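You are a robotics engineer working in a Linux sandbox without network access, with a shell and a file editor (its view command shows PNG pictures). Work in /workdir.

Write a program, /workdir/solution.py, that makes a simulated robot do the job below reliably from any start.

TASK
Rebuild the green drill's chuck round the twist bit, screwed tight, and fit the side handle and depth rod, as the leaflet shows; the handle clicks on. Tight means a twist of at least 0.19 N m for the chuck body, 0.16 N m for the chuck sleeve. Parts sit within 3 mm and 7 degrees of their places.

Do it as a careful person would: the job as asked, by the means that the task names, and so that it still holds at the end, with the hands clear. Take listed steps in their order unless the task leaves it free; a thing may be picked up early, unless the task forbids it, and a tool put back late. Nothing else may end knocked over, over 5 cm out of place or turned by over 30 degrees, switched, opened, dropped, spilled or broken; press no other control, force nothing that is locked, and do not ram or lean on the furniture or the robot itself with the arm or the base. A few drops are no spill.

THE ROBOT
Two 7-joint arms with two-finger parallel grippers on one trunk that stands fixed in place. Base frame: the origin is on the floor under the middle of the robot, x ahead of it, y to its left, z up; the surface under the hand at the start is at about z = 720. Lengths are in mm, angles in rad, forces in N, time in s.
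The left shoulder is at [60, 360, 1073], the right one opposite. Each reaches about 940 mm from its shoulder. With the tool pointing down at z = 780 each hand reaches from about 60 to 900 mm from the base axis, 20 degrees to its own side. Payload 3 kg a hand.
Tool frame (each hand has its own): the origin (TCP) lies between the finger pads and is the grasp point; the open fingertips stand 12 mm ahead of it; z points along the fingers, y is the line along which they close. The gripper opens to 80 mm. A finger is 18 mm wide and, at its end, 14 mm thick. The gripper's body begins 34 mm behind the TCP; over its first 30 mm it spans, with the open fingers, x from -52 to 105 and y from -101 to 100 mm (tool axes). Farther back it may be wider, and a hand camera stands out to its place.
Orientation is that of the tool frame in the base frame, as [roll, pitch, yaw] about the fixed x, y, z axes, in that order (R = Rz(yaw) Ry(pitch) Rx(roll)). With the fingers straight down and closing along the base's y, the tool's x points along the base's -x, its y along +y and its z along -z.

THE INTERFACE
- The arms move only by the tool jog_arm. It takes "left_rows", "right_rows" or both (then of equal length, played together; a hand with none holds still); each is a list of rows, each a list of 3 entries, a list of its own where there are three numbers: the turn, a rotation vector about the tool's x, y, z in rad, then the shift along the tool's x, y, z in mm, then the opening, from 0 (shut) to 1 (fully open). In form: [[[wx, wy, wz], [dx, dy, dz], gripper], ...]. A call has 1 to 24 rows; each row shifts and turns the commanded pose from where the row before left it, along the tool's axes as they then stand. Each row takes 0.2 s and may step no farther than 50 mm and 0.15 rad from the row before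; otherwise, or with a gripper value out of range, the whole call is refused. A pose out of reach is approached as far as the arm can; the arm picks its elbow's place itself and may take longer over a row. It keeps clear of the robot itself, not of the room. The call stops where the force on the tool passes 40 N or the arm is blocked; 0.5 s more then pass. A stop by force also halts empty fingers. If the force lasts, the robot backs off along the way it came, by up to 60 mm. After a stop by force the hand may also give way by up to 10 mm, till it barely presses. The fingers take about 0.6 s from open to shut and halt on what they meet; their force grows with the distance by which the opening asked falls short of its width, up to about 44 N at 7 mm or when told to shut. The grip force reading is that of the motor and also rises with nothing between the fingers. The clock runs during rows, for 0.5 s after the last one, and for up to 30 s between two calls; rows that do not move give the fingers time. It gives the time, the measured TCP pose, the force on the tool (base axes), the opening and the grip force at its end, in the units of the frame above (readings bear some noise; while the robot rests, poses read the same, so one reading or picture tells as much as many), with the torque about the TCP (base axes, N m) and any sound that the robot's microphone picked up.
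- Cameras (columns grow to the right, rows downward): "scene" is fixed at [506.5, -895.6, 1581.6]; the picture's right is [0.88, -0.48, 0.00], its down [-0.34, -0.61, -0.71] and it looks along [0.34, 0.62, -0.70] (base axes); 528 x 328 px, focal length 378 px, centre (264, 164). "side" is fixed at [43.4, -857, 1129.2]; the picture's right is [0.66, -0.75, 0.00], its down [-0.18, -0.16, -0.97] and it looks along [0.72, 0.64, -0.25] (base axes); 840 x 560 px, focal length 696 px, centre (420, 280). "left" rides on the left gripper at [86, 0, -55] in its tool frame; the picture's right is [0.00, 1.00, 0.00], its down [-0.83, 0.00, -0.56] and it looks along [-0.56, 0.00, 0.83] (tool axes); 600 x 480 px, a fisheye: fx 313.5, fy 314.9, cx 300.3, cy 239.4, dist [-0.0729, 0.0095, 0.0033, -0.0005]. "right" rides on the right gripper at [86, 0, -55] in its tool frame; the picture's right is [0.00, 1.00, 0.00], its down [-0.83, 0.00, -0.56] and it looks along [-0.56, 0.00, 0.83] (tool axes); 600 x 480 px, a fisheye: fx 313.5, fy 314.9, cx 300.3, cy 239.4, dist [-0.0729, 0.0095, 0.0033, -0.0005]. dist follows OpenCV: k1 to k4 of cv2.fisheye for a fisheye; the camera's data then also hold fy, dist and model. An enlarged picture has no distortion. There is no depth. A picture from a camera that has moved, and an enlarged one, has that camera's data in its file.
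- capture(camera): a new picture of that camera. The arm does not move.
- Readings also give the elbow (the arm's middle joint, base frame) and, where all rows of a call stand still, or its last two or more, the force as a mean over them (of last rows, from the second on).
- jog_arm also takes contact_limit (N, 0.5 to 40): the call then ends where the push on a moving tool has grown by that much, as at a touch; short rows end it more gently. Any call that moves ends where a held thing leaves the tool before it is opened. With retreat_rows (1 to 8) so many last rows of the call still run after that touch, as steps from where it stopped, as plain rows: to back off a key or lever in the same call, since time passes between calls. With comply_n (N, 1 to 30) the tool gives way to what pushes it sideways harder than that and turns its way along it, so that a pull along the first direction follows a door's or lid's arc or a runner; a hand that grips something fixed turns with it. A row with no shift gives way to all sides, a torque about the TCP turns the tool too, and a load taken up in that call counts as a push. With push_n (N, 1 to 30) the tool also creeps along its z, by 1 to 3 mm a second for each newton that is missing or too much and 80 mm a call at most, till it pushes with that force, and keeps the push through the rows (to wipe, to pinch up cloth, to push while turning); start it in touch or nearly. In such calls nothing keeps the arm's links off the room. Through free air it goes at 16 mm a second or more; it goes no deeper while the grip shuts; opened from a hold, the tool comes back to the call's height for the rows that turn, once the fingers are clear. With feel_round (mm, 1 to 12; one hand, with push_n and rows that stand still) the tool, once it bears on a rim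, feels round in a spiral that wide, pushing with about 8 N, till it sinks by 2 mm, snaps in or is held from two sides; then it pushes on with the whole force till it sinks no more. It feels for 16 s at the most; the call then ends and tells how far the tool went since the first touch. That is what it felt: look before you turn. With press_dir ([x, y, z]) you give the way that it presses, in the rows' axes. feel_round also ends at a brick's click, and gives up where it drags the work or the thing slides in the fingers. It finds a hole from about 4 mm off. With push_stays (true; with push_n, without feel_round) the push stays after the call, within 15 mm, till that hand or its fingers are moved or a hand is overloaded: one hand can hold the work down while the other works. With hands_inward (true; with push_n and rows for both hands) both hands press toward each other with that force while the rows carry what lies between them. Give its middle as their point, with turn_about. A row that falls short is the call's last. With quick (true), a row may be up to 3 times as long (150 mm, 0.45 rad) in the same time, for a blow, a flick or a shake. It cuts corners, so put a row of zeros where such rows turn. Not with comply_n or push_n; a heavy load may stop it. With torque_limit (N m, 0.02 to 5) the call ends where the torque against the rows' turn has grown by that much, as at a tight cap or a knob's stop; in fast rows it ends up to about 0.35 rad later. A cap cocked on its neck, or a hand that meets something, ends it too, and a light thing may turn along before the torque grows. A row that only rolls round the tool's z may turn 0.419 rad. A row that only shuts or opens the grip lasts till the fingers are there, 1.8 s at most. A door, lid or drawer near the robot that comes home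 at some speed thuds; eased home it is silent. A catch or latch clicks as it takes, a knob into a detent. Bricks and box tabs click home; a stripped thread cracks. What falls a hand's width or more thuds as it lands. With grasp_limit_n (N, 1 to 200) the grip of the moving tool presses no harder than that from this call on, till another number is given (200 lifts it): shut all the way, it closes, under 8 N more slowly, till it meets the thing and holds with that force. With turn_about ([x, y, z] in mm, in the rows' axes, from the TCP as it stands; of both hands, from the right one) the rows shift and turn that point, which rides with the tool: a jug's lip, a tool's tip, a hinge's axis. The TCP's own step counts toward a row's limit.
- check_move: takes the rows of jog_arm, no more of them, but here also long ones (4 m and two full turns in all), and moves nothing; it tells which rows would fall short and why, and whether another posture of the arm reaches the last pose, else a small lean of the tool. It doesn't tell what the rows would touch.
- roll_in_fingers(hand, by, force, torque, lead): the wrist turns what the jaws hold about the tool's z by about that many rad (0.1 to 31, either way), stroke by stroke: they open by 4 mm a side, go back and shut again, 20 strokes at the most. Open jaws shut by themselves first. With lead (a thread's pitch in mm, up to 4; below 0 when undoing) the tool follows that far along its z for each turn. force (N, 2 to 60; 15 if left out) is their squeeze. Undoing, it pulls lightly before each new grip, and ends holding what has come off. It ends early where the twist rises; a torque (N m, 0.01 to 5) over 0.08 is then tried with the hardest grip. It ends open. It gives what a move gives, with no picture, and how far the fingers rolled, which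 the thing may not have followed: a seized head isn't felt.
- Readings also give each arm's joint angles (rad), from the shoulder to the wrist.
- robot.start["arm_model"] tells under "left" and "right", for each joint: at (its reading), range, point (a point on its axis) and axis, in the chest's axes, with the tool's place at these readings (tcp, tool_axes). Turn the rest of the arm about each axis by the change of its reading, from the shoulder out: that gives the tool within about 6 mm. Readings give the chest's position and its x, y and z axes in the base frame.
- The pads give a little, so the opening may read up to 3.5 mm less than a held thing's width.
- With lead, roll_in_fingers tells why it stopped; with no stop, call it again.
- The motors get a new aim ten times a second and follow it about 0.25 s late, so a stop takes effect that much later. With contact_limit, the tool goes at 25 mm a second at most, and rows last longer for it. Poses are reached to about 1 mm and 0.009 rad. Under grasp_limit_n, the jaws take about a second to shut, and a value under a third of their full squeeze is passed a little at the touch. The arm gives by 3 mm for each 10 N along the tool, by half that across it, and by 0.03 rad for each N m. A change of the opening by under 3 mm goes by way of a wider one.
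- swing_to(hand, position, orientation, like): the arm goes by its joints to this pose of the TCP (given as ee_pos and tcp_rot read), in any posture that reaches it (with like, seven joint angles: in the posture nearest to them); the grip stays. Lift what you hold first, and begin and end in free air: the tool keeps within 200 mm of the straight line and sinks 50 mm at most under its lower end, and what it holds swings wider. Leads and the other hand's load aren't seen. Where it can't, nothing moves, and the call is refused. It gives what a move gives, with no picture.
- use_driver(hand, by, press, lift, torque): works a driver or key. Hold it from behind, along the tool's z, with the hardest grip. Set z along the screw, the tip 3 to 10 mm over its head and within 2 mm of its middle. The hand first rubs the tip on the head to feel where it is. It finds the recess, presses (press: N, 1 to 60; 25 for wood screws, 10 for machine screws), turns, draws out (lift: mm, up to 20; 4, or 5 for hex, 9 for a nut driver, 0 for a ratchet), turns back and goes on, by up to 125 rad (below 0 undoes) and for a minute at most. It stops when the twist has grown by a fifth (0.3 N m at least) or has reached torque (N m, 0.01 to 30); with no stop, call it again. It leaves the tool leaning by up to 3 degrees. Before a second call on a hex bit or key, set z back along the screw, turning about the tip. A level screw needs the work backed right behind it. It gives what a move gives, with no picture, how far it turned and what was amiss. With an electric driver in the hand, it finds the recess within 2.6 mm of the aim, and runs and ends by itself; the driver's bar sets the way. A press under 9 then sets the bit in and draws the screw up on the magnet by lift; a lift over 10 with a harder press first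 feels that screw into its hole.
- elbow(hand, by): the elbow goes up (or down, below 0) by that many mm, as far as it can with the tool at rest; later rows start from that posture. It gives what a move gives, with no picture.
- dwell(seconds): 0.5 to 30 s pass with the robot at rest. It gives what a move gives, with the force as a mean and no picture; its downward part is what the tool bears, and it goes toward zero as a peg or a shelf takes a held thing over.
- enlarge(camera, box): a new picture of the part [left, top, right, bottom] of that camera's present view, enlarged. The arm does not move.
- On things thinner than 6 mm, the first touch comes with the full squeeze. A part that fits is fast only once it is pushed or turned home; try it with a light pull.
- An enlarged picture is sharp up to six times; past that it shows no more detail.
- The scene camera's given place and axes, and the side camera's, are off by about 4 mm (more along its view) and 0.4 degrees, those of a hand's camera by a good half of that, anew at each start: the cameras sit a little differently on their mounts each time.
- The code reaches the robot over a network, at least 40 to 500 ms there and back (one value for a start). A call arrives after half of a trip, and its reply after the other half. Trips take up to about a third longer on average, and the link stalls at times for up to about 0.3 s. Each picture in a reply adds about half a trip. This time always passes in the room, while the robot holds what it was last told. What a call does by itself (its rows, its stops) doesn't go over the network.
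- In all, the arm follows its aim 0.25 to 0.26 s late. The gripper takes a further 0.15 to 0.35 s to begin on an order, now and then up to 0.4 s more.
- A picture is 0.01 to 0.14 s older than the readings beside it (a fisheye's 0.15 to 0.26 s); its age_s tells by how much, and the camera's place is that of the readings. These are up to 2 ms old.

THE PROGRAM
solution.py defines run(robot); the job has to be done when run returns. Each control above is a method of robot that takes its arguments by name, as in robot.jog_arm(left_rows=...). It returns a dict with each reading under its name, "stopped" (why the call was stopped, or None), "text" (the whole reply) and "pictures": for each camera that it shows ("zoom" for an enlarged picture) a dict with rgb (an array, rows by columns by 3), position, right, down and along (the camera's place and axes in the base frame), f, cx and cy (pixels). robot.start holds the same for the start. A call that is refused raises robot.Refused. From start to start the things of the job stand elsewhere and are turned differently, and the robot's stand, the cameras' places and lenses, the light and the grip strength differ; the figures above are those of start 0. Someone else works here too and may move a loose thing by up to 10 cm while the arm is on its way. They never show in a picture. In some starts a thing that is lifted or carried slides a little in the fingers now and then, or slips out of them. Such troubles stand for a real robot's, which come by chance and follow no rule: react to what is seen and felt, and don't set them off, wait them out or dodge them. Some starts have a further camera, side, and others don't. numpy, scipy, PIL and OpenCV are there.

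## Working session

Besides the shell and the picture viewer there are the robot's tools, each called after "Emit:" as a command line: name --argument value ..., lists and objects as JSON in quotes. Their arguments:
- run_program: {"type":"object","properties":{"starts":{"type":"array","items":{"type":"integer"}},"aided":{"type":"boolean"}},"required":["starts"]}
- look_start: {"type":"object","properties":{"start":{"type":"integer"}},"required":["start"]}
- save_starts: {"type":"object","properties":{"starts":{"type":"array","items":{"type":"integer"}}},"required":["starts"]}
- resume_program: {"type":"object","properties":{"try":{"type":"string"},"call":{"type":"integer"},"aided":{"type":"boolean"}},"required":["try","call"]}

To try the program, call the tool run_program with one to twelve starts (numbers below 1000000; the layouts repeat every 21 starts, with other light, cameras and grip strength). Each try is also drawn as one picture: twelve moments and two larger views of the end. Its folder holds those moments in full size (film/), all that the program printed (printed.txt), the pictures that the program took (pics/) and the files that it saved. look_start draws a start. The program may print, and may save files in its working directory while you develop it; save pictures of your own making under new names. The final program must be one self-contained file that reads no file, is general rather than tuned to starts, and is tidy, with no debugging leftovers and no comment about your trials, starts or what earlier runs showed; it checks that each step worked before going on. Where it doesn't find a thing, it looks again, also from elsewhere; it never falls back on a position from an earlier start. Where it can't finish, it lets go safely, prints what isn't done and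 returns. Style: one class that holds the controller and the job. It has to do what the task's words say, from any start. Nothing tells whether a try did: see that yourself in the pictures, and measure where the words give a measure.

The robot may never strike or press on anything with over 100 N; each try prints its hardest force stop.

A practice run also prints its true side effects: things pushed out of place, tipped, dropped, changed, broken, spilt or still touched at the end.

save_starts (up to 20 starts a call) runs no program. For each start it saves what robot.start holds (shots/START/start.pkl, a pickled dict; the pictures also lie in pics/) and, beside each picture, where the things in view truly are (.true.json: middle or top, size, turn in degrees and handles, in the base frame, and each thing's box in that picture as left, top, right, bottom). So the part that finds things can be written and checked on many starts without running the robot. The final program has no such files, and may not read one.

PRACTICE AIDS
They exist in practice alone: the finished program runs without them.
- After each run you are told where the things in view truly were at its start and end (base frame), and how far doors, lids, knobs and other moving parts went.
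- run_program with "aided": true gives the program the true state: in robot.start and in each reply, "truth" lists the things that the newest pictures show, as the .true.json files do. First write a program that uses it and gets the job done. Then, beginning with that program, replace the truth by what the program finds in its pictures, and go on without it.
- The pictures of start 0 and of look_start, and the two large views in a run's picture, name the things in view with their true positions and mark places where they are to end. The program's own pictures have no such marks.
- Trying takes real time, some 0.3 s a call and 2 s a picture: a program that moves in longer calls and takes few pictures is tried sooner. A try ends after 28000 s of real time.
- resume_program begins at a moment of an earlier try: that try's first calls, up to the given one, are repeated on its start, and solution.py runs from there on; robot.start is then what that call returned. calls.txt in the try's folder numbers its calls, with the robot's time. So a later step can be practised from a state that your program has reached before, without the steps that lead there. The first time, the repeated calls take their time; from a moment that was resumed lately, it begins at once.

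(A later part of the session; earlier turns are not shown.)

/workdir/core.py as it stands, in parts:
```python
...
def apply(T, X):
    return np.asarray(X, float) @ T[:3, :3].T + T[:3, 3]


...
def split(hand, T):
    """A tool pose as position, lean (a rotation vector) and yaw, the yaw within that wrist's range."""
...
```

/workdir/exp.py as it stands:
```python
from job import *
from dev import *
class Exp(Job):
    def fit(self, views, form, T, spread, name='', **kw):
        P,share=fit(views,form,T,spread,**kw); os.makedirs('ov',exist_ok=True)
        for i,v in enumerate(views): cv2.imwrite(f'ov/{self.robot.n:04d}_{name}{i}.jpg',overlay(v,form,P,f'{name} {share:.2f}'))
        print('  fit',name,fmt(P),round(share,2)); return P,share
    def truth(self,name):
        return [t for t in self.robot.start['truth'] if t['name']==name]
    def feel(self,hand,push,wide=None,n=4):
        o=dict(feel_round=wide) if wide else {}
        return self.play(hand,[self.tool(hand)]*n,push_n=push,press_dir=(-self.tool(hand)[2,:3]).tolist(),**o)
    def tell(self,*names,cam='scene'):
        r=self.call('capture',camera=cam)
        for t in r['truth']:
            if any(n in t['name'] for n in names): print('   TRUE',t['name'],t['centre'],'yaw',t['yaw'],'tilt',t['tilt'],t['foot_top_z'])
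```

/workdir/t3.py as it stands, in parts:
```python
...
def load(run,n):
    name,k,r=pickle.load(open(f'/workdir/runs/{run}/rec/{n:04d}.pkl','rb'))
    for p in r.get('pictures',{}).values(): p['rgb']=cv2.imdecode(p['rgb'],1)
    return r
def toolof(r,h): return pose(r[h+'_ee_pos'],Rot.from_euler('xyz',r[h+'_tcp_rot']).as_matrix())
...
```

```bash
cd /workdir && cat job.py && cat steps.py
```

```text
from core import *

class Trouble(Exception):
    pass

class Job:
    def __init__(self, robot):
        self.robot = robot
        self.state = dict(robot.start)
        self.table = 720.0
        self.opening = {h: 1.0 for h in SIDE}
        self.held = {h: None for h in SIDE}
        self.mount = {h: pose((85.5, 0, -55), np.array([[0, -0.8268, -0.5624], [1, 0, 0], [0, -0.5624, 0.8268]])) for h in SIDE}
        self.settled = False
        self.obstacles = {}

    def call(self, control, **arguments):
        reply = getattr(self.robot, control)(**arguments)
        self.state.update(reply)
        self.settled = control in ('dwell', 'enlarge')
        return reply

    def tool(self, hand):
        return pose(self.state[hand + '_ee_pos'], Rot.from_euler('xyz', self.state[hand + '_tcp_rot']).as_matrix())

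    def play(self, hand, poses, **options):
        rows, at = [], self.tool(hand)
        for T in poses:
            D, at = inv(at) @ T, T
            rows.append([Rot.from_matrix(D[:3, :3]).as_rotvec().tolist(), D[:3, 3].tolist(), self.opening[hand]])
        for i in range(0, len(rows), 24):
            reply = self.call('jog_arm', **{hand + '_rows': rows[i:i + 24]}, **options)
            if reply['stopped']:
                break
        return reply

    def go(self, hand, *goals, step=40, turn=0.13, **options):
        poses = [self.tool(hand)]
        for goal in goals:
            poses += line(hand, poses[-1], goal, step, turn)
        return self.play(hand, poses[1:], **options)

    def settle(self, hand, goal, within=0.5, tries=6):
        for _ in range(tries):
            far, turned = gap(self.tool(hand), goal)
            if np.linalg.norm((self.tool(hand) - goal)[:2, 3]) < within and far < 1.5 and turned < 0.4 * DEG:
                break
            self.go(hand, goal)

    def grip(self, hand, width, **options):
        self.opening[hand] = float(np.clip(width / 80, 0, 1))
        self.play(hand, [self.tool(hand)] * 5, **options)
        return self.state[hand + '_width']

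    def snap(self, hand, X, margin=6.0):
        """An enlarged picture of the points X."""
        if not self.settled:
            self.call('dwell', seconds=0.5)
        lens, T = self.robot.start['pictures'][hand], self.tool(hand)
        camera = T @ self.mount[hand]
        c = apply(inv(camera), X)
        r = np.linalg.norm(c[:, :2], axis=1) + 1e-9
        angle = np.arctan2(r, c[:, 2])
        bent = angle * np.polyval([*lens['dist'][::-1], 1], angle ** 2)
        uv = c[:, :2] * (bent / r)[:, None] * (lens['f'], lens['fy']) + (lens['cx'], lens['cy'])
        half = max(45, np.ptp(uv, axis=0).max() / 2 + margin * lens['f'] / np.linalg.norm(c.mean(0)))
        size = np.array(lens['rgb'].shape[1::-1])
        half = min(half, 200)
        middle = np.clip((uv.min(0) + uv.max(0)) / 2, half, size - half)
        picture = self.call('enlarge', camera=hand, box=[int(v) for v in (*(middle - half), *(middle + half))])['pictures']['zoom']
        return Record(rgb=picture['rgb'], log=cv2.GaussianBlur(np.log(picture['rgb'].astype(np.float32) + 12), (0, 0), 1),
                      camera=camera, f=picture['f'], centre=np.array([picture['cx'], picture['cy']]),
                      hiders=[apply(T, s) for s in finger_solids(self.state[hand + '_width'])])

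    def calibrate(self, hand):
        self.grip(hand, 56)
        width, T = self.state[hand + '_width'], self.tool(hand)
        fingers = [finger_edges(width, side) for side in (-1, 1)]
        views = [self.snap(hand, apply(T, E[:, :3])) for E in fingers]
        for v in views: v.hiders = []
        A = views[0].camera[:3, :3].T
        guess = search(views, shape(marks=fingers), [T], grid(0.7, 5 * A[0], 5 * A[1], 9 * A[2]), 0.7)
        seen, share = self.fit(views, shape(marks=fingers), guess, [4] * 3 + [0.003] * 3, reaches=(1.5, 1, .6, .4, .3, .2, .2), name='fingers')
        self.mount[hand] = inv(seen) @ views[0].camera
        print('mount', hand, self.mount[hand][:3, 3], share)

    def fit(self, views, form, T, spread, name='', **kw):
        return fit(views, form, T, spread, **kw)

    def measure(self, hand, form, guess, span, yaws=(0,), z=0.4, name='', tilt=0.0, turn=0.1, grain=0.8):
        view = self.snap(hand, apply(guess, form.points), span + 2)
        starts = [shifted(upright((0, 0, 0), a) @ shifted(guess, -guess[:3, 3]), guess[:3, 3]) for a in yaws]
        T = search([view], form, starts, grid(grain, (span, 0, 0), (0, span, 0)), grain)
        return self.fit([view], form, T, [3, 3, z, tilt, tilt, turn], about=upright(apply(T, form.points.mean(0))), name=name)

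    def in_hand(self, hand, form, hold, name='', spread=(2, .3, 2, .005, .05, .02), turns=((0,0,0),), span=4):
        T = self.tool(hand)
        view = self.snap(hand, apply(T @ hold, form.points))
        mid = pose((0, 0, PAD))
        P = search([view], form, [T @ mid @ pose(turn=t) @ inv(mid) @ hold for t in turns], grid(0.7, span * T[:3, 0], span * T[:3, 2], .7 * T[:3, 1]), 0.7)
        P, share = self.fit([view], form, P, spread, about=T, name=name)
        return inv(T) @ P, share
from exp import *
def begin(j):
    h='right'
    j.calibrate('right'); j.calibrate('left'); j.grip(h,80)
    j.go(h,tool_at((740,-130,1010)),tool_at((780,-130,1000)))
    j.D,_=j.measure(h,NOSE,upright((780,-130,940),-90*DEG),4,name='nose',z=1,turn=0)
def handle(j):
    h='right'; D=j.D
    t=j.truth('side handle')[0]; H=upright([*t['centre'][:2],720],t['yaw']*DEG)@pose((45.3,0,0))
    G=tool_at((0,0,12.5),np.pi)
    j.go(h,tool_at((650,-130,1000)),shifted(H@G,(0,0,200)),shifted(H@G,(0,0,70)))
    H,_=j.measure(h,HANDLE,H,5,np.array([-2,0,2])*DEG,name='handle')
    j.settle(h,shifted(H@G,(0,0,35))); j.go(h,H@G,step=12,contact_limit=6)
    j.grip(h,0); hold=inv(j.tool(h))@H
    j.go(h,shifted(j.tool(h),(0,0,60)))
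    turns=[(0,0,a*DEG) for a in (-4,-2,0,2,4)]
    print(fmt(inv(hold))); hold,_=j.in_hand(h,HANDLE,hold,'handle_in',turns=turns); print(fmt(inv(hold)))
    seat=D@pose((0,0,-22))
    j.go(h,shifted(j.tool(h),(0,0,200)),shifted(seat@inv(hold),(-120,0,55)),shifted(seat@inv(hold),(0,0,55)))
    hold,_=j.in_hand(h,HANDLE,hold,'handle_in',turns=turns); print(fmt(inv(hold)))
    T=seat@inv(hold); print('seat',fmt(T))
    j.go(h,shifted(T,(0,0,26)),step=15); j.settle(h,shifted(T,(0,0,26)))
    j.go(h,shifted(T,(0,0,-2)),step=2,contact_limit=6)
    j.feel(h,12); j.feel(h,20)
    j.call('dwell',seconds=1)
    j.grip(h,80); j.go(h,shifted(T,(0,0,70))); j.tell('handle')
def body(j):
    h='right'; D=j.D
    t=j.truth('chuck body')[0]; B=upright([*t['centre'][:2],720],0)
    G=tool_at((0,0,23.5))
    j.go(h,shifted(j.tool(h),(-100,0,0)),shifted(B@G,(-100,0,230)),shifted(B@G,(0,0,50)))
    B,_=j.measure(h,BODY,B,4,np.arange(0,120,8)*DEG,name='body')
    Bg=upright(B[:3,3])
    j.settle(h,shifted(Bg@G,(0,0,30))); j.go(h,Bg@G,step=12,contact_limit=6)
    j.grip(h,0); hold=inv(j.tool(h))@B
    j.go(h,shifted(j.tool(h),(0,0,60)))
    print(fmt(inv(hold))); hold,_=j.in_hand(h,BODY,hold,'body_in'); print(fmt(inv(hold)))
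    top=upright(D[:3,3]+(0,0,16.9),yaw_of(j.tool(h)@hold))
    T=top@inv(hold)
    j.go(h,shifted(j.tool(h),(-100,0,180)),shifted(T,(-100,0,15)),shifted(T,(0,0,15)))
    j.go(h,shifted(T,(0,0,4)),step=5); j.settle(h,shifted(T,(0,0,4))); print('touch would be',fmt(T))
    j.go(h,shifted(T,(0,0,-13)),step=1,contact_limit=4)
    j.tell('body',cam='right')

def U(T,z): return shifted(T,(0,0,z))
def insert(j,h,T,depth,wide=3,within=.35,lim=3,push=8):
    j.go(h,U(T,depth+3),step=8); j.settle(h,U(T,depth+3),within,5); print('goal',fmt(T))
    j.go(h,U(T,-1.5),step=2,contact_limit=lim)
    for _ in range(2):
        if j.tool(h)[2,3]>T[2,3]+1.5: j.feel(h,push,wide)
    print('end',j.tool(h)[:3,3]-T[:3,3])
def body2(j):
    h='right'; D=j.D
    t=j.truth('chuck body')[0]; B=upright([*t['centre'][:2],720],0)
    G=tool_at((0,0,23.5))
    j.go(h,shifted(j.tool(h),(-100,0,0)),shifted(B@G,(-100,0,230)),shifted(B@G,(0,0,40)))
    B,_=j.measure(h,BODY,B,4,np.arange(0,120,8)*DEG,name='body')
    Bg=upright(B[:3,3])
    j.go(h,U(Bg@G,20)); j.go(h,Bg@G,step=12,contact_limit=6)
    j.grip(h,0); hold=inv(j.tool(h))@B
    T=upright(D[:3,3]+(0,0,10),yaw_of(j.tool(h)@hold))@inv(hold)
    j.go(h,U(j.tool(h),60),shifted(j.tool(h),(-100,0,240)),shifted(T,(-100,0,25)),shifted(T,(0,0,20)))
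    hold,_=j.in_hand(h,BODY,hold,'body_in'); print(fmt(inv(hold)))
    T=upright(D[:3,3]+(0,0,10),yaw_of(j.tool(h)@hold))@inv(hold)
    insert(j,h,T,7); j.tell('body',cam=h)
    for k in range(9):
        j.grip(h,44)
        A=tool_at(D[:3,3]+(0,0,max(33.5-k,27.5)),205*DEG)
        j.go(h,A,turn=.14)
        j.grip(h,0,grasp_limit_n=28)
        r=j.call('jog_arm',right_rows=[[[0,0,.3],[0,0,.06],0]]*16,torque_limit=.15)
        if r['stopped']: break
    j.grip(h,44); j.go(h,tool_at(D[:3,3]+(0,0,27.5),90*DEG)); j.grip(h,0,grasp_limit_n=200)
    j.call('jog_arm',right_rows=[[[0,0,.03],[0,0,0],0]]*24,torque_limit=.33)
    j.call('dwell',seconds=.6)
    j.grip(h,60); j.go(h,tool_at(D[:3,3]+(0,0,60),0)); j.tell('body',cam=h)
    j.B,_=j.measure(h,FACE,upright(D[:3,3]+(0,0,4)),1.5,np.arange(0,120,4)*DEG,name='face',z=.7,grain=.5)
HOME={'right':tool_at((480,-380,1030)),'left':tool_at((480,380,1030))}
def jaw(j,k):
    h='left'
    j.go('right',U(j.tool('right'),25),HOME['right'])
    J=upright((775,181-50*k,745),-90*DEG); G=tool_at((-.9,0,20),90*DEG)
    j.grip(h,28); j.go(h,shifted(J@G,(-100,0,120)),U(J@G,32))
    form=shape(JAW.solids,step=.6,floor=10.5)
    J,_=j.measure(h,form,J,2.5,name='jawrack',z=.3,turn=.02,grain=.4)
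    j.settle(h,U(J@G,25)); j.go(h,J@G,step=12,contact_limit=5)
    j.grip(h,0,grasp_limit_n=20); hold=inv(j.tool(h))@J
    j.go(h,U(j.tool(h),14),step=3); 
    S=upright((620,0,720),-30*DEG)
    j.go(h,U(j.tool(h),40),U(S@inv(hold),70),U(S@inv(hold),12))
    print(fmt(inv(hold))); hold,_=j.in_hand(h,JAW,hold,'jaw_left',spread=(1,.5,1,.05,.05,.05),span=2); print(fmt(inv(hold))); j.tell('jaw',cam=h)
    j.go(h,U(S@inv(hold),4),step=4); j.go(h,U(S@inv(hold),-3),step=.7,contact_limit=2)
    S=j.tool(h)@hold; S=upright((*S[:2,3],720),yaw_of(S))
    j.grip(h,28); j.go(h,U(j.tool(h),40),step=10); j.tell('jaw',cam=h); j.go(h,HOME[h])
    h='right'
    slot=j.B@upright((0,0,0),k*120*DEG)@pose((SLOT,0,BODY_TOP-10))
    y=np.degrees(split(h,slot@tool_at((0,0,0)))[6]); G=tool_at((3,0,21),0 if -30<y<150 else np.pi)
    print('slot yaw',y)
    j.grip(h,24); j.go(h,U(S@G,120),U(S@G,32))
    S,_=j.measure(h,JAW,S,3,np.array([-6,0,6])*DEG,name='jawtable',z=.3,grain=.4)
    j.settle(h,U(S@G,25)); j.go(h,S@G,step=12,contact_limit=5)
    j.grip(h,0,grasp_limit_n=200); hold=inv(j.tool(h))@S
    T=slot@inv(hold)
    j.go(h,U(j.tool(h),60),shifted(T,(-120,0,45)),U(T,42))
    print(fmt(inv(hold))); hold,_=j.in_hand(h,JAW,hold,'jaw_right',spread=(1,.3,.5,.01,.03,.03),span=2); print(fmt(inv(hold))); j.tell('jaw',cam=h)
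    insert(j,h,slot@inv(hold),10,wide=2)
    j.grip(h,14); j.go(h,U(j.tool(h),25),step=8); j.tell('jaw',cam=h)
    j.measure(h,shape(JAW.solids,step=.6,floor=10.5),slot,1,name='jawin',z=1,turn=.03,tilt=.03,grain=.4)
def peg(j,name,form,at,high,az0,az1,lean,goal,depth,clear):
    h='left'
    P=upright(at); G=tool_at((0,0,high),(az0+180)*DEG,-lean*DEG)
    j.grip(h,30); back=-(P@G)[:3,2]*35
    j.go(h,shifted(P@G,(-100,50,150)),shifted(P@G,back))
    P,_=j.measure(h,shape(form.solids,step=1.2,floor=30),P,2.5,name=name,z=.3,turn=0,tilt=.01,grain=.5)
    j.settle(h,shifted(P@G,back*.7)); j.go(h,P@G,step=12,contact_limit=5)
    j.grip(h,0,grasp_limit_n=200); hold=inv(j.tool(h))@P
    j.go(h,U(j.tool(h),35),step=5)
    F=upright(goal,(az1-az0)*DEG); T=F@inv(hold)
    j.go(h,U(j.tool(h),110),shifted(T,(-80,120,clear)),shifted(T,(-60,0,clear)),U(T,clear))
    print(fmt(inv(hold))); hold,_=j.in_hand(h,form,hold,name+'_in',spread=(1,.3,1,.01,.03,.01),span=2); print(fmt(inv(hold))); j.tell(name,cam=h)
    insert(j,h,F@inv(hold),depth)
    j.feel(h,10); j.tell(name,cam=h)
    j.grip(h,24); j.go(h,shifted(j.tool(h),-j.tool(h)[:3,2]*45),step=8); j.tell(name,'jaw',cam=h)
    j.go(h,shifted(j.tool(h),(-120,30,10)),HOME[h])
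def sleeve(j):
    h='right'; D=j.D
    t=j.truth('chuck sleeve')[0]; S=upright([*t['centre'][:2],720],0)
    G=tool_at((0,0,15),120*DEG,-52*DEG,back=6)
    j.grip(h,70); j.go(h,U(S@G,150),U(S@G,50))
    S,_=j.measure(h,SLEEVE,S,5,name='sleeve',turn=0)
    j.settle(h,U(S@G,40),1); j.go(h,S@G,step=12,contact_limit=5)
    j.grip(h,0,grasp_limit_n=200); hold=inv(j.tool(h))@S
    F=upright(j.B[:3,3],85*DEG); T=F@inv(hold)
    j.go(h,U(j.tool(h),100),shifted(T,(-120,-80,120)),U(T,120))
    print(fmt(inv(hold))); hold,_=j.in_hand(h,SLEEVE,hold,'sleeve_in',spread=(1,.3,1,.01,.03,.01),span=2); print(fmt(inv(hold)))
    T=F@inv(hold)
    j.settle(h,U(T,115),1); j.go(h,U(T,65),step=15); j.settle(h,U(T,62),.5); j.go(h,U(T,5),step=2.5,contact_limit=4); j.tell('sleeve','jaw','bit',cam=h)
    j.feel(h,8,3); j.tell('sleeve',cam=h)
def orbit(j,a,z): return tool_at((*j.B[:2,3],z),(a+180)*DEG,-52*DEG,back=6)
def screw(j):
    h='right'; z=apply(j.tool(h),(0,0,6))[2]
    for k in range(30):
        a=np.degrees(split(h,j.tool(h))[6])-180
        r=j.play(h,[orbit(j,b,z) for b in np.arange(a,-45,-8)[1:]],torque_limit=.25)
        if k%3==0 or r['stopped']: j.tell('sleeve',cam=h)
        if r['stopped']: break
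        a=np.degrees(split(h,j.tool(h))[6])-180; z-=.25
        j.grip(h,56); j.play(h,[orbit(j,b,z) for b in np.arange(a,30,8)[1:]]); j.grip(h,0)
    j.call('dwell',seconds=.6); j.snap(h,apply(upright((*j.B[:2,3],z-15)),SLEEVE.points))
    j.grip(h,70); j.go(h,shifted(j.tool(h),-j.tool(h)[:3,2]*60),step=15); j.tell('sleeve','jaw','bit',cam=h); j.go(h,HOME[h])
```

```bash
cd /workdir && cat exp.py dev.py t3.py pl.sh tr.py mont.py solution.py; ls runs; ls runs/013_start22 runs/013_start22/rec | head -60
```

```text
from job import *
from dev import *
class Exp(Job):
    def fit(self, views, form, T, spread, name='', **kw):
        P,share=fit(views,form,T,spread,**kw); os.makedirs('ov',exist_ok=True)
        for i,v in enumerate(views): cv2.imwrite(f'ov/{self.robot.n:04d}_{name}{i}.jpg',overlay(v,form,P,f'{name} {share:.2f}'))
        print('  fit',name,fmt(P),round(share,2)); return P,share
    def truth(self,name):
        return [t for t in self.robot.start['truth'] if t['name']==name]
    def feel(self,hand,push,wide=None,n=4):
        o=dict(feel_round=wide) if wide else {}
        return self.play(hand,[self.tool(hand)]*n,push_n=push,press_dir=(-self.tool(hand)[2,:3]).tolist(),**o)
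    def tell(self,*names,cam='scene'):
        r=self.call('capture',camera=cam)
        for t in r['truth']:
            if any(n in t['name'] for n in names): print('   TRUE',t['name'],t['centre'],'yaw',t['yaw'],'tilt',t['tilt'],t['foot_top_z'])
import pickle, os, time, numpy as np, cv2, glob
import core
from core import *
np.set_printoptions(precision=2, suppress=True, linewidth=220)
class Rec:
    """records replies; replays the first `upto` calls of run `src` before going live"""
    def __init__(s, robot, src=None, upto=0, save=True, verbose=True):
        s._r=robot; s.n=0; s.src=src; s.upto=upto; s.save=save; s.verbose=verbose
        s.Refused=robot.Refused if robot is not None else type('Refused',(Exception,),{})
        s.start=pickle.load(open(f'{src}/rec/start.pkl','rb')) if src else robot.start
        if save: os.makedirs('rec',exist_ok=True); pickle.dump(s.start,open('rec/start.pkl','wb'))
    def __getattr__(s,name):
        def f(**kw):
            s.n+=1
            if s.n<=s.upto:
                fn=f'{s.src}/rec/{s.n:04d}.pkl'
                if not os.path.exists(fn): raise SystemExit('end of record')
                n0,k0,r=pickle.load(open(fn,'rb'))
                if n0!=name: raise SystemExit(f'replay differs at {s.n}: {n0} vs {name}')
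                if s.save: os.link(fn,f'rec/{s.n:04d}.pkl')
                for p in r.get('pictures',{}).values(): p['rgb']=cv2.imdecode(p['rgb'],1)
            else:
                r=getattr(s._r,name)(**kw)
                if s.save:
                    c=dict(r); c['pictures']={k:{**p,'rgb':cv2.imencode('.png',p['rgb'])[1]} for k,p in r.get('pictures',{}).items()}
                    pickle.dump((name,kw,c),open(f'rec/{s.n:04d}.pkl','wb'))
            if s.verbose and name not in('enlarge','capture') and not (name=='dwell' and kw['seconds']<=.5):
                h=kw.get('hand') or ('left' if 'left_rows' in kw else 'right')
                o={k:(len(v) if 'rows' in k and isinstance(v,list) else (np.round(v,2).tolist() if isinstance(v,(list,float)) else v)) for k,v in kw.items()}
                ex=[l for l in r['text'].split('\n') if not l.startswith(('time','left','right','chest'))]
                print(f"#{s.n} t={r.get('time')} {name} {o} p={r.get(h+'_ee_pos')} F={r.get(h+'_ft_force')} M={r.get(h+'_moment')} w={r.get(h+'_width')} {' | '.join(ex).replace('the force on the tool changed by as much as was asked; the commanded pose now lies on the row',"CONTACT").replace("'s line, as far along as the tool got",'')}".replace("'",""))
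            return r
        return f
def overlay(view,form,T,text=''):
    im=(255*(view.rgb[:,:,::-1]/255.)**.7).astype(np.uint8).copy()
    for u,v in project(view,apply(T,seen_edges(view,form,T)[:,:3]))-.5:
        if abs(u)<3000 and abs(v)<3000: cv2.circle(im,(int(u*16),int(v*16)),22,(0,255,0),-1,cv2.LINE_AA,4)
    cv2.putText(im,text,(4,im.shape[0]-10),0,.8,(0,255,255),2)
    return im
def fmt(T): return f"{T[:3,3]} rv{np.degrees(Rot.from_matrix(T[:3,:3]).as_rotvec())}"
import sys; sys.path.insert(0,'/workdir')
from dev import *
def load(run,n):
    name,k,r=pickle.load(open(f'/workdir/runs/{run}/rec/{n:04d}.pkl','rb'))
    for p in r.get('pictures',{}).values(): p['rgb']=cv2.imdecode(p['rgb'],1)
    return r
def toolof(r,h): return pose(r[h+'_ee_pos'],Rot.from_euler('xyz',r[h+'_tcp_rot']).as_matrix())
if __name__=='__main__':
  ims=[]
  for n in (25,28):
    p=load('013_start25',n)['pictures']['side']; T=toolof(load('013_start25',n-1),'right')
    v=Record(camera=pose(p['position'],np.array([p['right'],p['down'],p['along']]).T),f=p['f'],centre=np.array([p['cx'],p['cy']]))
    c=project(v,apply(T,(0,0,-110))); k=3
    x0,y0=int(c[0]-135),int(c[1]-160); y0=max(y0,0)
    im=cv2.resize(p['rgb'][y0:y0+320,x0:x0+270,::-1],None,fx=k,fy=k,interpolation=cv2.INTER_CUBIC)
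    print(apply(inv(T),p['position']))
    ax=1 if n==25 else 0
    for z in range(0,-300,-20):
        for s in range(-120,121,20):
            X=[0,0,z]; X[ax]=s
            u=(project(v,apply(T,X))-(x0,y0))*k
            cv2.circle(im,(int(u[0]),int(u[1])),3 if s%100 or z%100 else 6,(0,0,255) if s==0 else (0,255,0) if s>0 else (255,100,0),-1)
    ims.append(im)
  cv2.imwrite('tmp/m.png',np.hstack(ims))
#!/bin/bash
# compact log view: pl.sh run from to
sed -E 's/stops so far: [0-9]+, the hardest at [0-9]+ N( \| )?//; s/jog_arm //; s/_rows//; s/, press_dir: \[[^]]*\]//; s/ M=\[[^,]*, [^,]*, ([^]]*)\]/ Mz=\1/; s/contact_limit/cl/; s/stopped in row ([0-9]+) \([a-z]+ hand\)/STOP\1/; s/: the force on the tool changed by as much as was asked.*$/ CONTACT/; s/\{(right|left): /{\1 /' runs/$1/printed.txt | grep -v -E '\{(right|left) 1\}' | sed -n "$2,$3p" | cut -c1-${4:-260}
import sys,pickle,glob
run,name=sys.argv[1],sys.argv[2]; last=None
for f in sorted(glob.glob(f'/workdir/runs/{run}/rec/0*.pkl')):
    n,k,r=pickle.load(open(f,'rb'))
    v=sorted([(t['centre'],t['yaw'],t['tilt']) for t in r.get('truth',[]) if name in t['name']])
    if v and v!=last: print(f[-8:-4],r.get('time'),n,v); last=v
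import sys,cv2,numpy as np
out,cols,w=sys.argv[1],int(sys.argv[2]),int(sys.argv[3]); ims=[]
for f in sys.argv[4:]:
    im=cv2.imread(f); h=w; s=min(w/im.shape[1],h/im.shape[0]); im=cv2.resize(im,None,fx=s,fy=s,interpolation=cv2.INTER_AREA)
    c=np.zeros((h,w,3),np.uint8); c[:im.shape[0],:im.shape[1]]=im[:h,:w]; cv2.putText(c,f.split('/')[-1][:-4],(3,14),0,0.45,(0,255,255),1); ims.append(c)
while len(ims)%cols: ims.append(np.zeros_like(ims[0]))
cv2.imwrite(out,np.vstack([np.hstack(ims[i:i+cols]) for i in range(0,len(ims),cols)]))
import sys; sys.path.insert(0,'/workdir')
from steps import *
def run(robot):
    j=Exp(Rec(robot))
    j.calibrate('right'); j.calibrate('left')
    def both(R,L):
        j.go('right',R); j.go('left',L); j.call('dwell',seconds=.5)
        for h in SIDE: j.call('capture',camera=h)
    j.opening={h:0. for h in SIDE}
    both(tool_at((540,-330,1060)),tool_at((540,220,1060)))
    j.call('capture',camera='scene')
    both(tool_at((640,-480,1040),20*DEG,-12*DEG),tool_at((660,120,1040),0,-12*DEG))
    j.call('jog_arm',right_rows=[[[0,0,0],[0,0,0],1]])
    j.call('jog_arm',right_rows=[[[0,0,0],[0,0,0],0.5]])
    j.call('jog_arm',right_rows=[[[0,0,0],[0,0,0],0.3]])
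    if 'side' in robot.start['pictures']:
        for yaw in (45,135):
            T=tool_at((480,-430,960),yaw*DEG)
            j.call('swing_to',hand='right',position=T[:3,3].tolist(),orientation=Rot.from_matrix(T[:3,:3]).as_euler('xyz').tolist(),like=[0,0,0,2.1,0,1,-yaw*DEG])
            print(j.state['right_joint angles'])
            j.call('dwell',seconds=.5); j.call('capture',camera='side')
    pickle.dump(j.mount,open('mount.pkl','wb'))
002_start0
003_start1
004_start1
005_start18
006_start18
007_start3
008_start3
009_start14
010_start0
011_start0
012_start0
012_start21
013_start22
013_start23
013_start25
013_start26
013_start27
013_start28
013_start29
013_start33
013_start34
013_start35
013_start38
013_start40
runs/013_start22:
calls.txt
film
film.png
mount.pkl
ov
pics
printed.txt
rec
solution.py

runs/013_start22/rec:
0001.pkl
0002.pkl
0003.pkl
0004.pkl
0005.pkl
0006.pkl
0007.pkl
0008.pkl
0009.pkl
0010.pkl
0011.pkl
0012.pkl
0013.pkl
0014.pkl
0015.pkl
0016.pkl
0017.pkl
0018.pkl
0019.pkl
0020.pkl
0021.pkl
0022.pkl
0023.pkl
0024.pkl
0025.pkl
0026.pkl
0027.pkl
0028.pkl
start.pkl
```

View /workdir/start0/pics/000_scene.png

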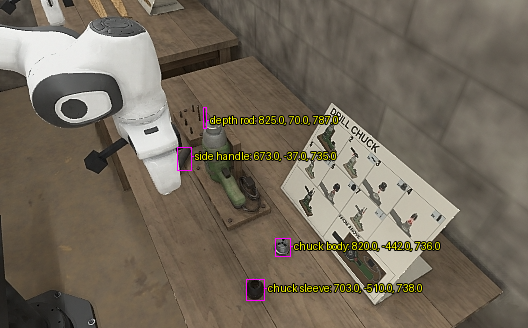

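View /workdir/start0/pics/000_side.png

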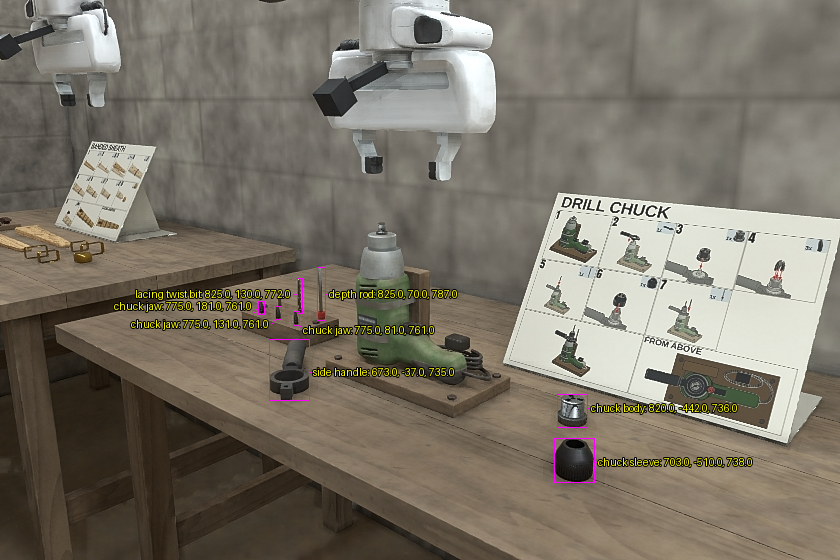

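```bash
cd /workdir && cat > s1.py <<'E'
from t3 import *
runs=sorted(glob.glob('runs/013_start*'))
rows=[]
for r in runs[:6]:
    r=r.split('/')[1]
    ims=[cv2.resize(load(r,n)['pictures'][h]['rgb'][:,:,::-1],None,fx=.6,fy=.6,interpolation=cv2.INTER_AREA) for n,h in ((19,'left'),(13,'left'),(12,'right'),(18,'right'))]
    cv2.putText(ims[0],r,(3,14),0,.5,(0,255,255),1)
    rows.append(np.hstack(ims))
cv2.imwrite('tmp/m.png',np.vstack(rows[:4]))
st=pickle.load(open('runs/013_start22/rec/start.pkl','rb'))
for t in st['truth']: print(t)
print({k:(v if k not in('pictures','truth','text') else '') for k,v in st.items()})
E
python s1.py
```

```text
{'name': 'chuck jaw', 'centre': [775.0, 281.0, 761.0], 'size': [10.0, 6.0, 32.0], 'yaw': -90.0, 'tilt': 0, 'foot_top_z': [745.0, 777.0]}
{'name': 'chuck jaw', 'centre': [775.0, 231.0, 761.0], 'size': [10.0, 6.0, 32.0], 'yaw': -90.0, 'tilt': 0, 'foot_top_z': [745.0, 777.0]}
{'name': 'chuck jaw', 'centre': [775.0, 181.0, 761.0], 'size': [10.0, 6.0, 32.0], 'yaw': -90.0, 'tilt': 0, 'foot_top_z': [745.0, 777.0]}
{'name': 'lacing twist bit', 'centre': [825.0, 230.0, 772.0], 'size': [6.0, 6.0, 93.0], 'yaw': -90.0, 'tilt': 0, 'foot_top_z': [726.0, 819.0]}
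{'name': 'depth rod', 'centre': [825.0, 170.0, 787.0], 'size': [15.0, 15.0, 125.0], 'yaw': -90.0, 'tilt': 0, 'foot_top_z': [725.0, 850.0]}
{'name': 'side handle', 'centre': [691.0, 372.0, 735.0], 'size': [186.0, 58.0, 30.0], 'yaw': 16.0, 'tilt': 0, 'foot_top_z': [720.0, 750.0]}
{'name': 'chuck body', 'centre': [726.0, -301.0, 736.0], 'size': [39.0, 39.0, 33.0], 'yaw': 74.0, 'tilt': 0, 'foot_top_z': [720.0, 753.0]}
{'name': 'chuck sleeve', 'centre': [637.0, -168.0, 738.0], 'size': [43.0, 43.0, 36.0], 'yaw': -172.0, 'tilt': 0, 'foot_top_z': [720.0, 756.0]}
{'stopped': None, 'text': '', 'time': 0.0, 'left_ee_pos': [530.1, 249.4, 1134.4], 'left_tcp_rot': [3.142, 0.0, -3.141], 'left_ft_force': [-0.2, 0.1, -0.4], 'left_moment': [0.02, 0.01, 0.03], 'left_width': 80.1, 'left_finger_force': 0.1, 'left_joint angles': [0.131, -0.236, 0.093, 2.166, 0.023, 1.211, 0.213], 'left_elbow': [64.7, 351.9, 1397.7], 'right_ee_pos': [494.4, -180.5, 1090.7], 'right_tcp_rot': [-3.142, 0.0, 3.141], 'right_ft_force': [-0.5, 0.9, 0.3], 'right_moment': [0.01, 0.01, 0.0], 'right_width': 80.2, 'right_finger_force': 0.1, 'right_joint angles': [0.236, -0.25, 0.147, 2.292, 0.04, 1.098, 0.36], 'right_elbow': [57.2, -347.6, 1397.0], 'chest position': [0.1, -0.1, 1073.2], 'chest axes': [[1.0, 0.0004, 0.0], [-0.0004, 1.0, 0.0], [0.0, 0.0, 1.0]], 'truth': '', 'pictures': '', 'arm_model': {'left': {'at': [0.13177, -0.23597, 0.09198, 2.16578, 0.02286, 1.21091, 0.21328], 'range': [[-2.86234, 2.86234], [-1.72788, 1.72788], [-2.86234, 2.86234], [0.10472, 3.03687], [-2.86234, 2.86234], [-0.57596, 3.12414], [-3.64774, 2.07694]], 'point': [[60.0, 360.0, 0.0], [60.0, 360.0, 0.0], [-13.2, 369.7, 307.2], [65.0, 351.7, 326.4], [444.2, 267.7, 268.4], [444.2, 267.7, 268.4], [530.2, 249.1, 161.4]], 'axis': [[0.0, 0.0, -1.0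], [0.1313, 0.9913, 0.0], [0.2317, -0.0307, -0.9723], [0.2193, 0.9754, 0.0215], [-0.9148, 0.1979, 0.3522], [0.2114, 0.9774, 0.0], [0.0, 0.0, 1.0]], 'slides': [False, False, False, False, False, False, False], 'tcp': [530.2, 249.1, 61.4], 'tool_axes': [[-1.0, -0.0003, 0.0], [-0.0003, 1.0, 0.0], [0.0, 0.0, -1.0]]}, 'right': {'at': [0.23632, -0.25028, 0.14608, 2.29214, 0.04067, 1.09764, 0.35884], 'range': [[-2.86234, 2.86234], [-1.72788, 1.72788], [-2.86234, 2.86234], [0.10472, 3.03687], [-2.86234, 2.86234], [-0.57596, 3.12414], [-3.64774, 2.07694]], 'point': [[60.0, -360.0, 0.0], [60.0, -360.0, 0.0], [-16.1, -378.3, 306.2], [58.0, -348.1, 326.4], [411.9, -211.6, 224.7], [411.9, -211.6, 224.7], [494.3, -180.7, 117.7]], 'axis': [[0.0, 0.0, 1.0], [-0.234, 0.9722, 0.0], [-0.2408, -0.058, 0.9688], [-0.3686, 0.9289, -0.036], [0.8332, 0.313, -0.4558], [-0.3516, 0.9362, 0.0002], [-0.0001, 0.0001, -1.0]], 'slides': [False, False, False, False, False, False, False], 'tcp': [494.3, -180.6, 17.7], 'tool_axes': [[-1.0, -0.0004, 0.0001], [-0.0004, 1.0, 0.0001], [-0.0001, 0.0001, -1.0]]}}}
```

View /workdir/tmp/m.png

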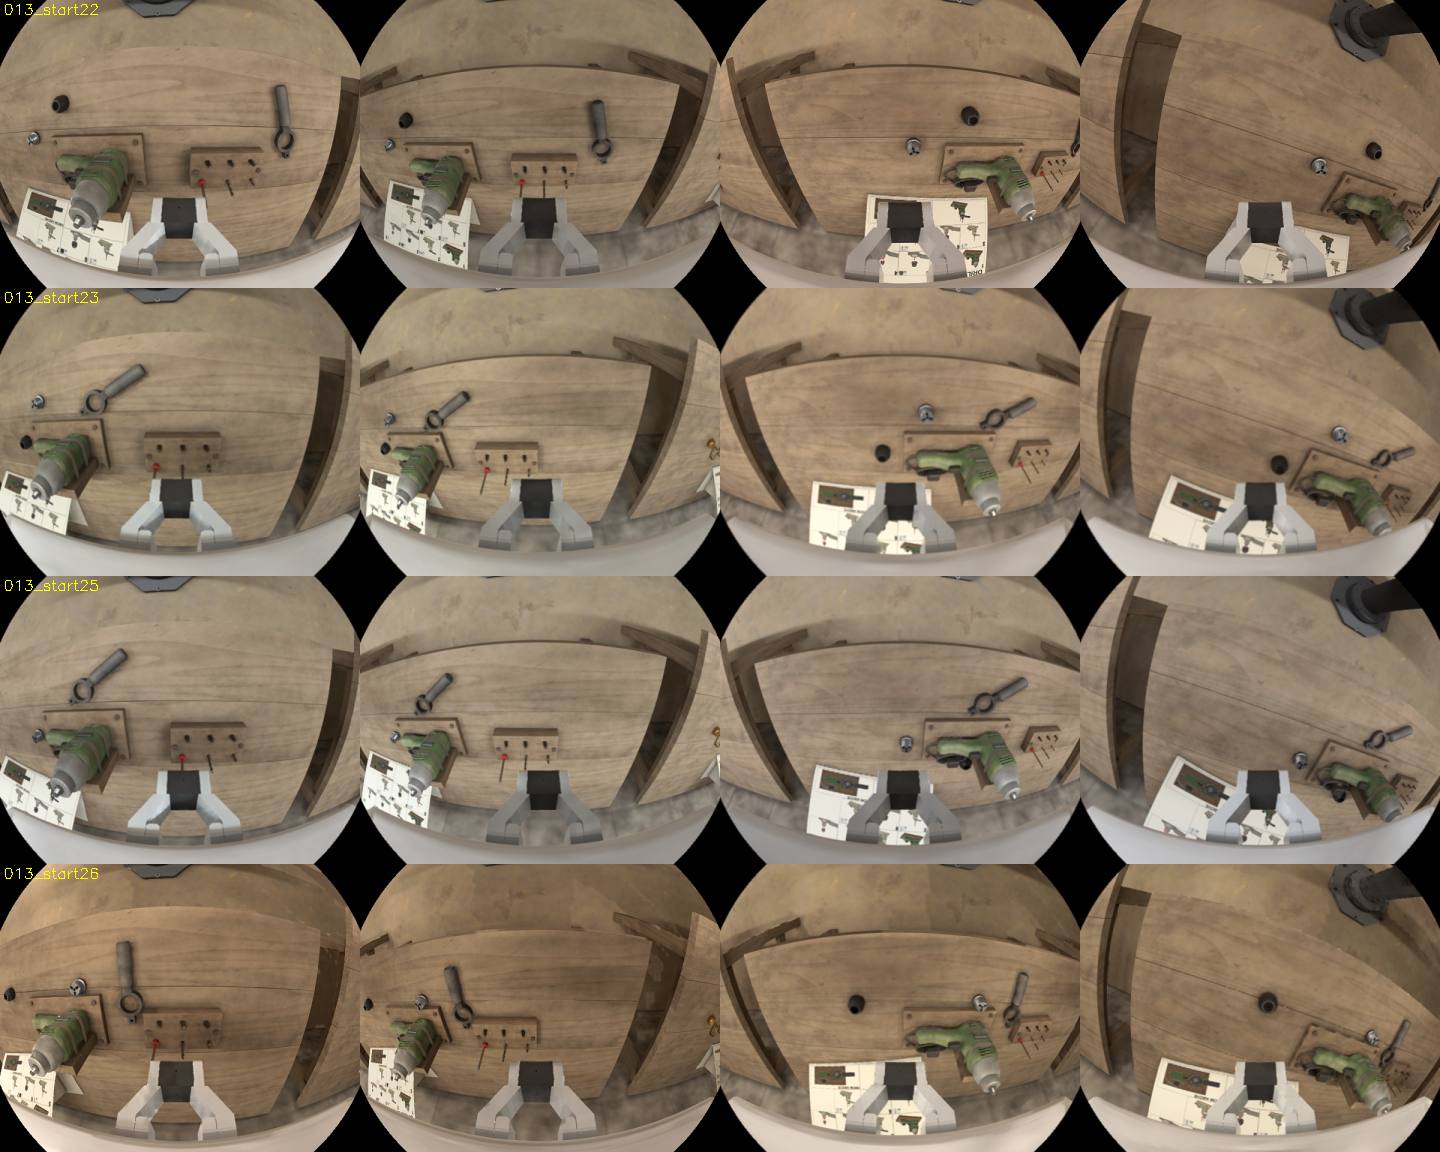

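```bash
cd /workdir && cat > s1.py <<'E'
from t3 import *
runs=[r.split('/')[1] for r in sorted(glob.glob('runs/013_start*'))]
def fproj(cam,p,X):
    c=apply(inv(cam),X); r=np.linalg.norm(c[...,:2],axis=-1)+1e-9; a=np.arctan2(r,c[...,2])
    b=a*np.polyval([*p['dist'][::-1],1],a**2)
    return c[...,:2]*(b/r)[...,None]*(p['f'],p['fy'])+(p['cx'],p['cy'])
X=np.stack(np.meshgrid(np.arange(1050,450,-3.),np.arange(500,-700,-3.),[735.],indexing='ij'),-1)[:,:,0]
out=[]
for r in runs[::2]:
    m=pickle.load(open(f'runs/{r}/mount.pkl','rb')); row=[]
    for n,h in ((13,'left'),(12,'right')):
        p=load(r,n)['pictures'][h]; cam=toolof(load(r,11),h)@m[h]
        uv=(fproj(cam,p,X)-.5).astype(np.float32)
        L=cv2.GaussianBlur(np.log(p['rgb'].astype(np.float32)+12),(0,0),1)
        o=cv2.remap(L,uv[...,0],uv[...,1],cv2.INTER_LINEAR)
        med=np.median(o[60:170,100:300].reshape(-1,3),0); print(r,h,med,med[0]-med[2])
        d=o-med; c=-(d[...,0]-d[...,2])
        row+=[np.clip(np.exp(o)-12,0,255).astype(np.uint8)[:,:,::-1], cv2.applyColorMap(np.clip(c*500,0,255).astype(np.uint8),cv2.COLORMAP_INFERNO)]
    out.append(np.hstack(row))
cv2.imwrite('tmp/m.png',np.vstack(out))
import json
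for s in range(20):
    for f in glob.glob(f'shots/{s}/pics/*scene*.true.json'):
        d=json.load(open(f))
        th=[v for v in d.values() if isinstance(v,list)]
        for l in th:
            for t in l:
                if isinstance(t,dict) and t.get('name','').startswith(('leaf','inst')): print(s,t)
E
python s1.py | cut -c1-250
```

```text
013_start22 left [4.93 4.79 4.59] 0.34063625
013_start22 right [5.05 4.86 4.63] 0.42266178
013_start25 left [5.09 4.98 4.82] 0.2727108
013_start25 right [5.05 4.92 4.76] 0.28534985
013_start27 left [5.11 4.96 4.7 ] 0.40442562
013_start27 right [5.02 4.86 4.61] 0.40878868
013_start29 left [5.2  5.07 4.9 ] 0.301198
013_start29 right [5.06 4.93 4.78] 0.28263378
013_start34 left [4.98 4.75 4.51] 0.46900463
013_start34 right [4.87 4.71 4.51] 0.36703348
013_start38 left [5.01 4.91 4.78] 0.23379755
013_start38 right [4.97 4.85 4.69] 0.28123426
```

View /workdir/tmp/m.png

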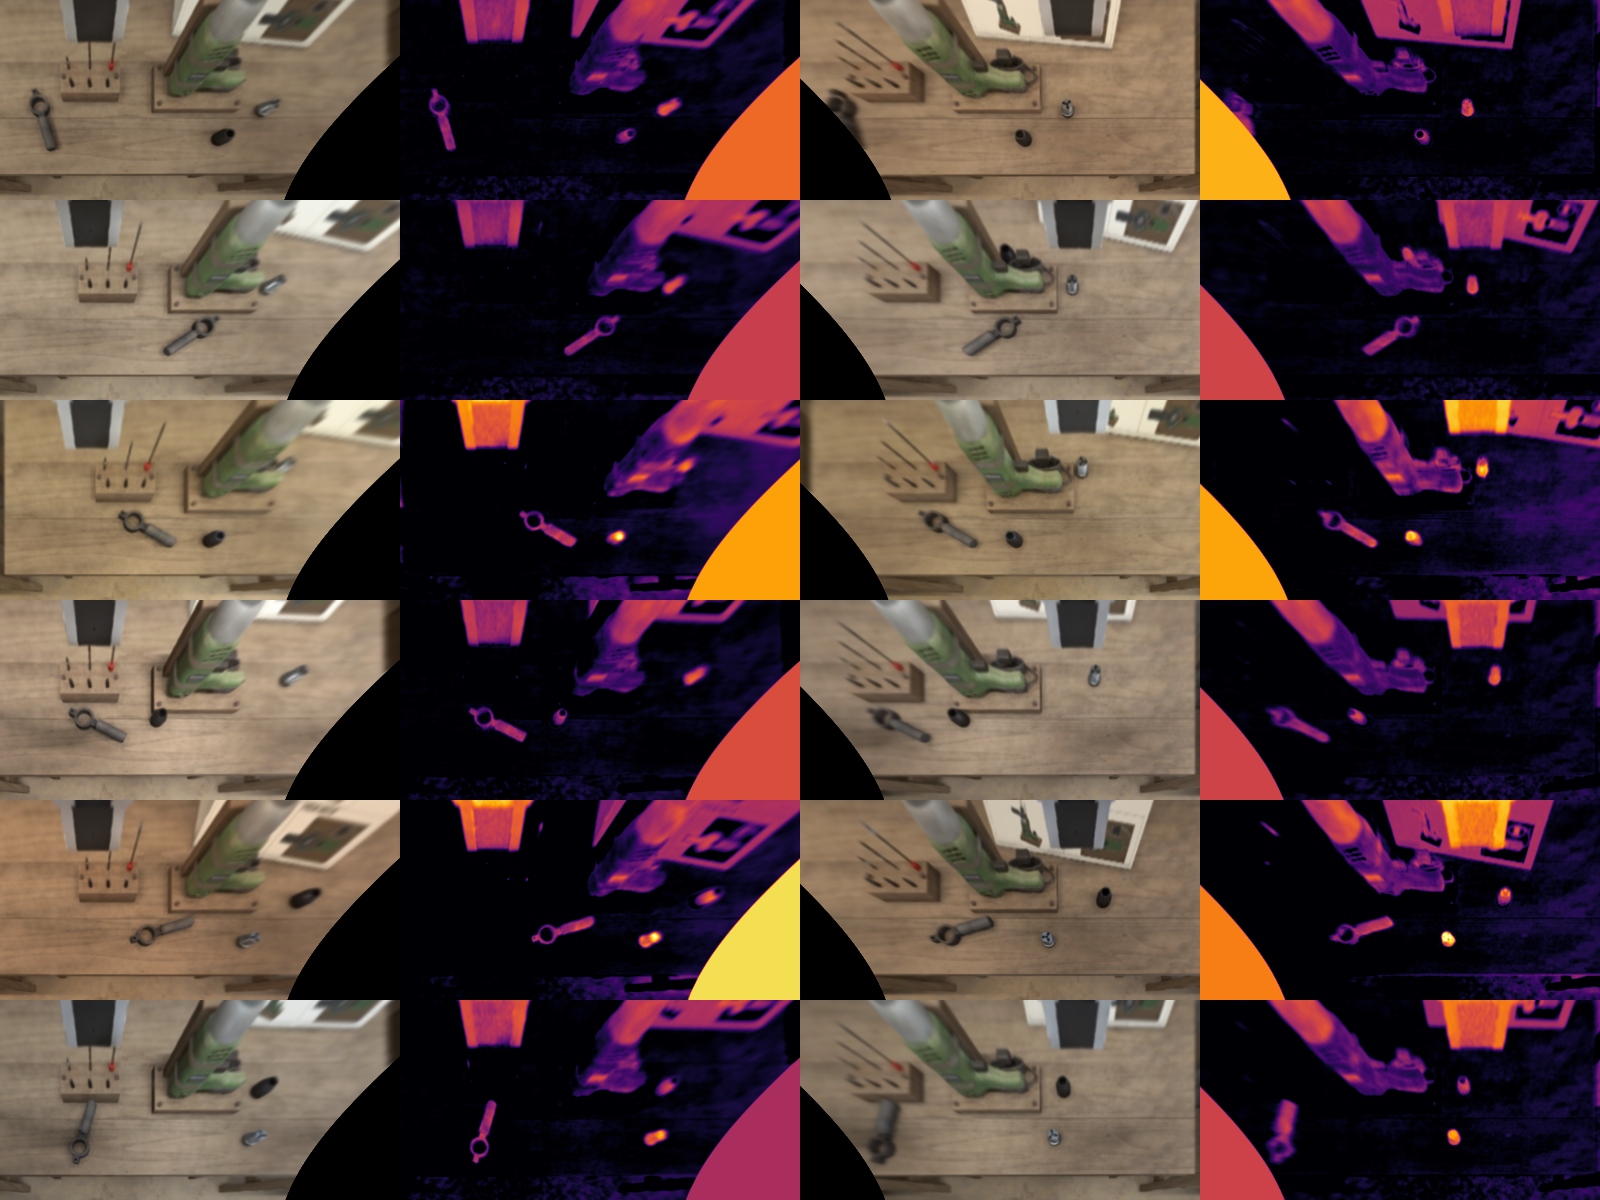

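```bash
cd /workdir && ls shots/3/pics; python - <<'E'
import json,glob
d=json.load(open(glob.glob('shots/3/pics/*scene*.true.json')[0])); print(str(d)[:600])
import pickle
names=set()
for f in sorted(glob.glob('runs/012_start0/rec/0*.pkl'))[::7]:
    n,k,r=pickle.load(open(f,'rb'))
    for t in r.get('truth',[]):
        if t['name'] not in names: names.add(t['name']); print(t)
E
grep -h -i -o "leaflet[^;]\{0,200\}" -r runs/*/calls.txt runs/*/printed.txt start0/pics/*.json shots/*/pics/*scene*.true.json | sort | uniq | head -24
```

```text
000_left.json
000_left.png
000_left.true.json
000_right.json
000_right.png
000_right.true.json
000_scene.json
000_scene.png
000_scene.true.json
000_side.json
000_side.png
000_side.true.json
{'time_s': 0.0, 'things': [{'name': 'chuck jaw', 'centre': [775.0, 181.0, 761.0], 'size': [10.0, 6.0, 32.0], 'yaw': -90.0, 'tilt': 0, 'foot_top_z': [745.0, 777.0]}, {'name': 'chuck jaw', 'centre': [775.0, 131.0, 761.0], 'size': [10.0, 6.0, 32.0], 'yaw': -90.0, 'tilt': 0, 'foot_top_z': [745.0, 777.0]}, {'name': 'chuck jaw', 'centre': [775.0, 81.0, 761.0], 'size': [10.0, 6.0, 32.0], 'yaw': -90.0, 'tilt': 0, 'foot_top_z': [745.0, 777.0]}, {'name': 'lacing twist bit', 'centre': [825.0, 130.0, 772.0], 'size': [6.0, 6.0, 93.0], 'yaw': -90.0, 'tilt': 0, 'foot_top_z': [726.0, 819.0], 'box': [183, 93, 
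{'name': 'chuck jaw', 'centre': [775.0, 181.0, 761.0], 'size': [10.0, 6.0, 32.0], 'yaw': -90.0, 'tilt': 0, 'foot_top_z': [745.0, 777.0]}
{'name': 'lacing twist bit', 'centre': [825.0, 130.0, 772.0], 'size': [6.0, 6.0, 93.0], 'yaw': -90.0, 'tilt': 0, 'foot_top_z': [726.0, 819.0]}
{'name': 'depth rod', 'centre': [825.0, 70.0, 787.0], 'size': [15.0, 15.0, 125.0], 'yaw': -90.0, 'tilt': 0, 'foot_top_z': [725.0, 850.0]}
{'name': 'side handle', 'centre': [673.0, -37.0, 735.0], 'size': [186.0, 58.0, 30.0], 'yaw': -134.0, 'tilt': 0, 'foot_top_z': [720.0, 750.0]}
{'name': 'chuck body', 'centre': [820.0, -442.0, 736.0], 'size': [39.0, 39.0, 33.0], 'yaw': 166.0, 'tilt': 0, 'foot_top_z': [720.0, 753.0]}
{'name': 'chuck sleeve', 'centre': [703.0, -510.0, 738.0], 'size': [43.0, 43.0, 36.0], 'yaw': -21.0, 'tilt': 0, 'foot_top_z': [720.0, 756.0]}
{'name': 'spare burr', 'centre': [825.0, 190.0, 756.0], 'size': [6.0, 6.0, 60.0], 'yaw': -90.0, 'tilt': 0, 'foot_top_z': [726.0, 786.0]}
{'name': 'drill leaflet', 'centre': [1024.0, -465.0, 853.0], 'size': [420.0, 193.0, 265.0], 'yaw': -89.0, 'tilt': 0, 'foot_top_z': [720.0, 985.0]}
```

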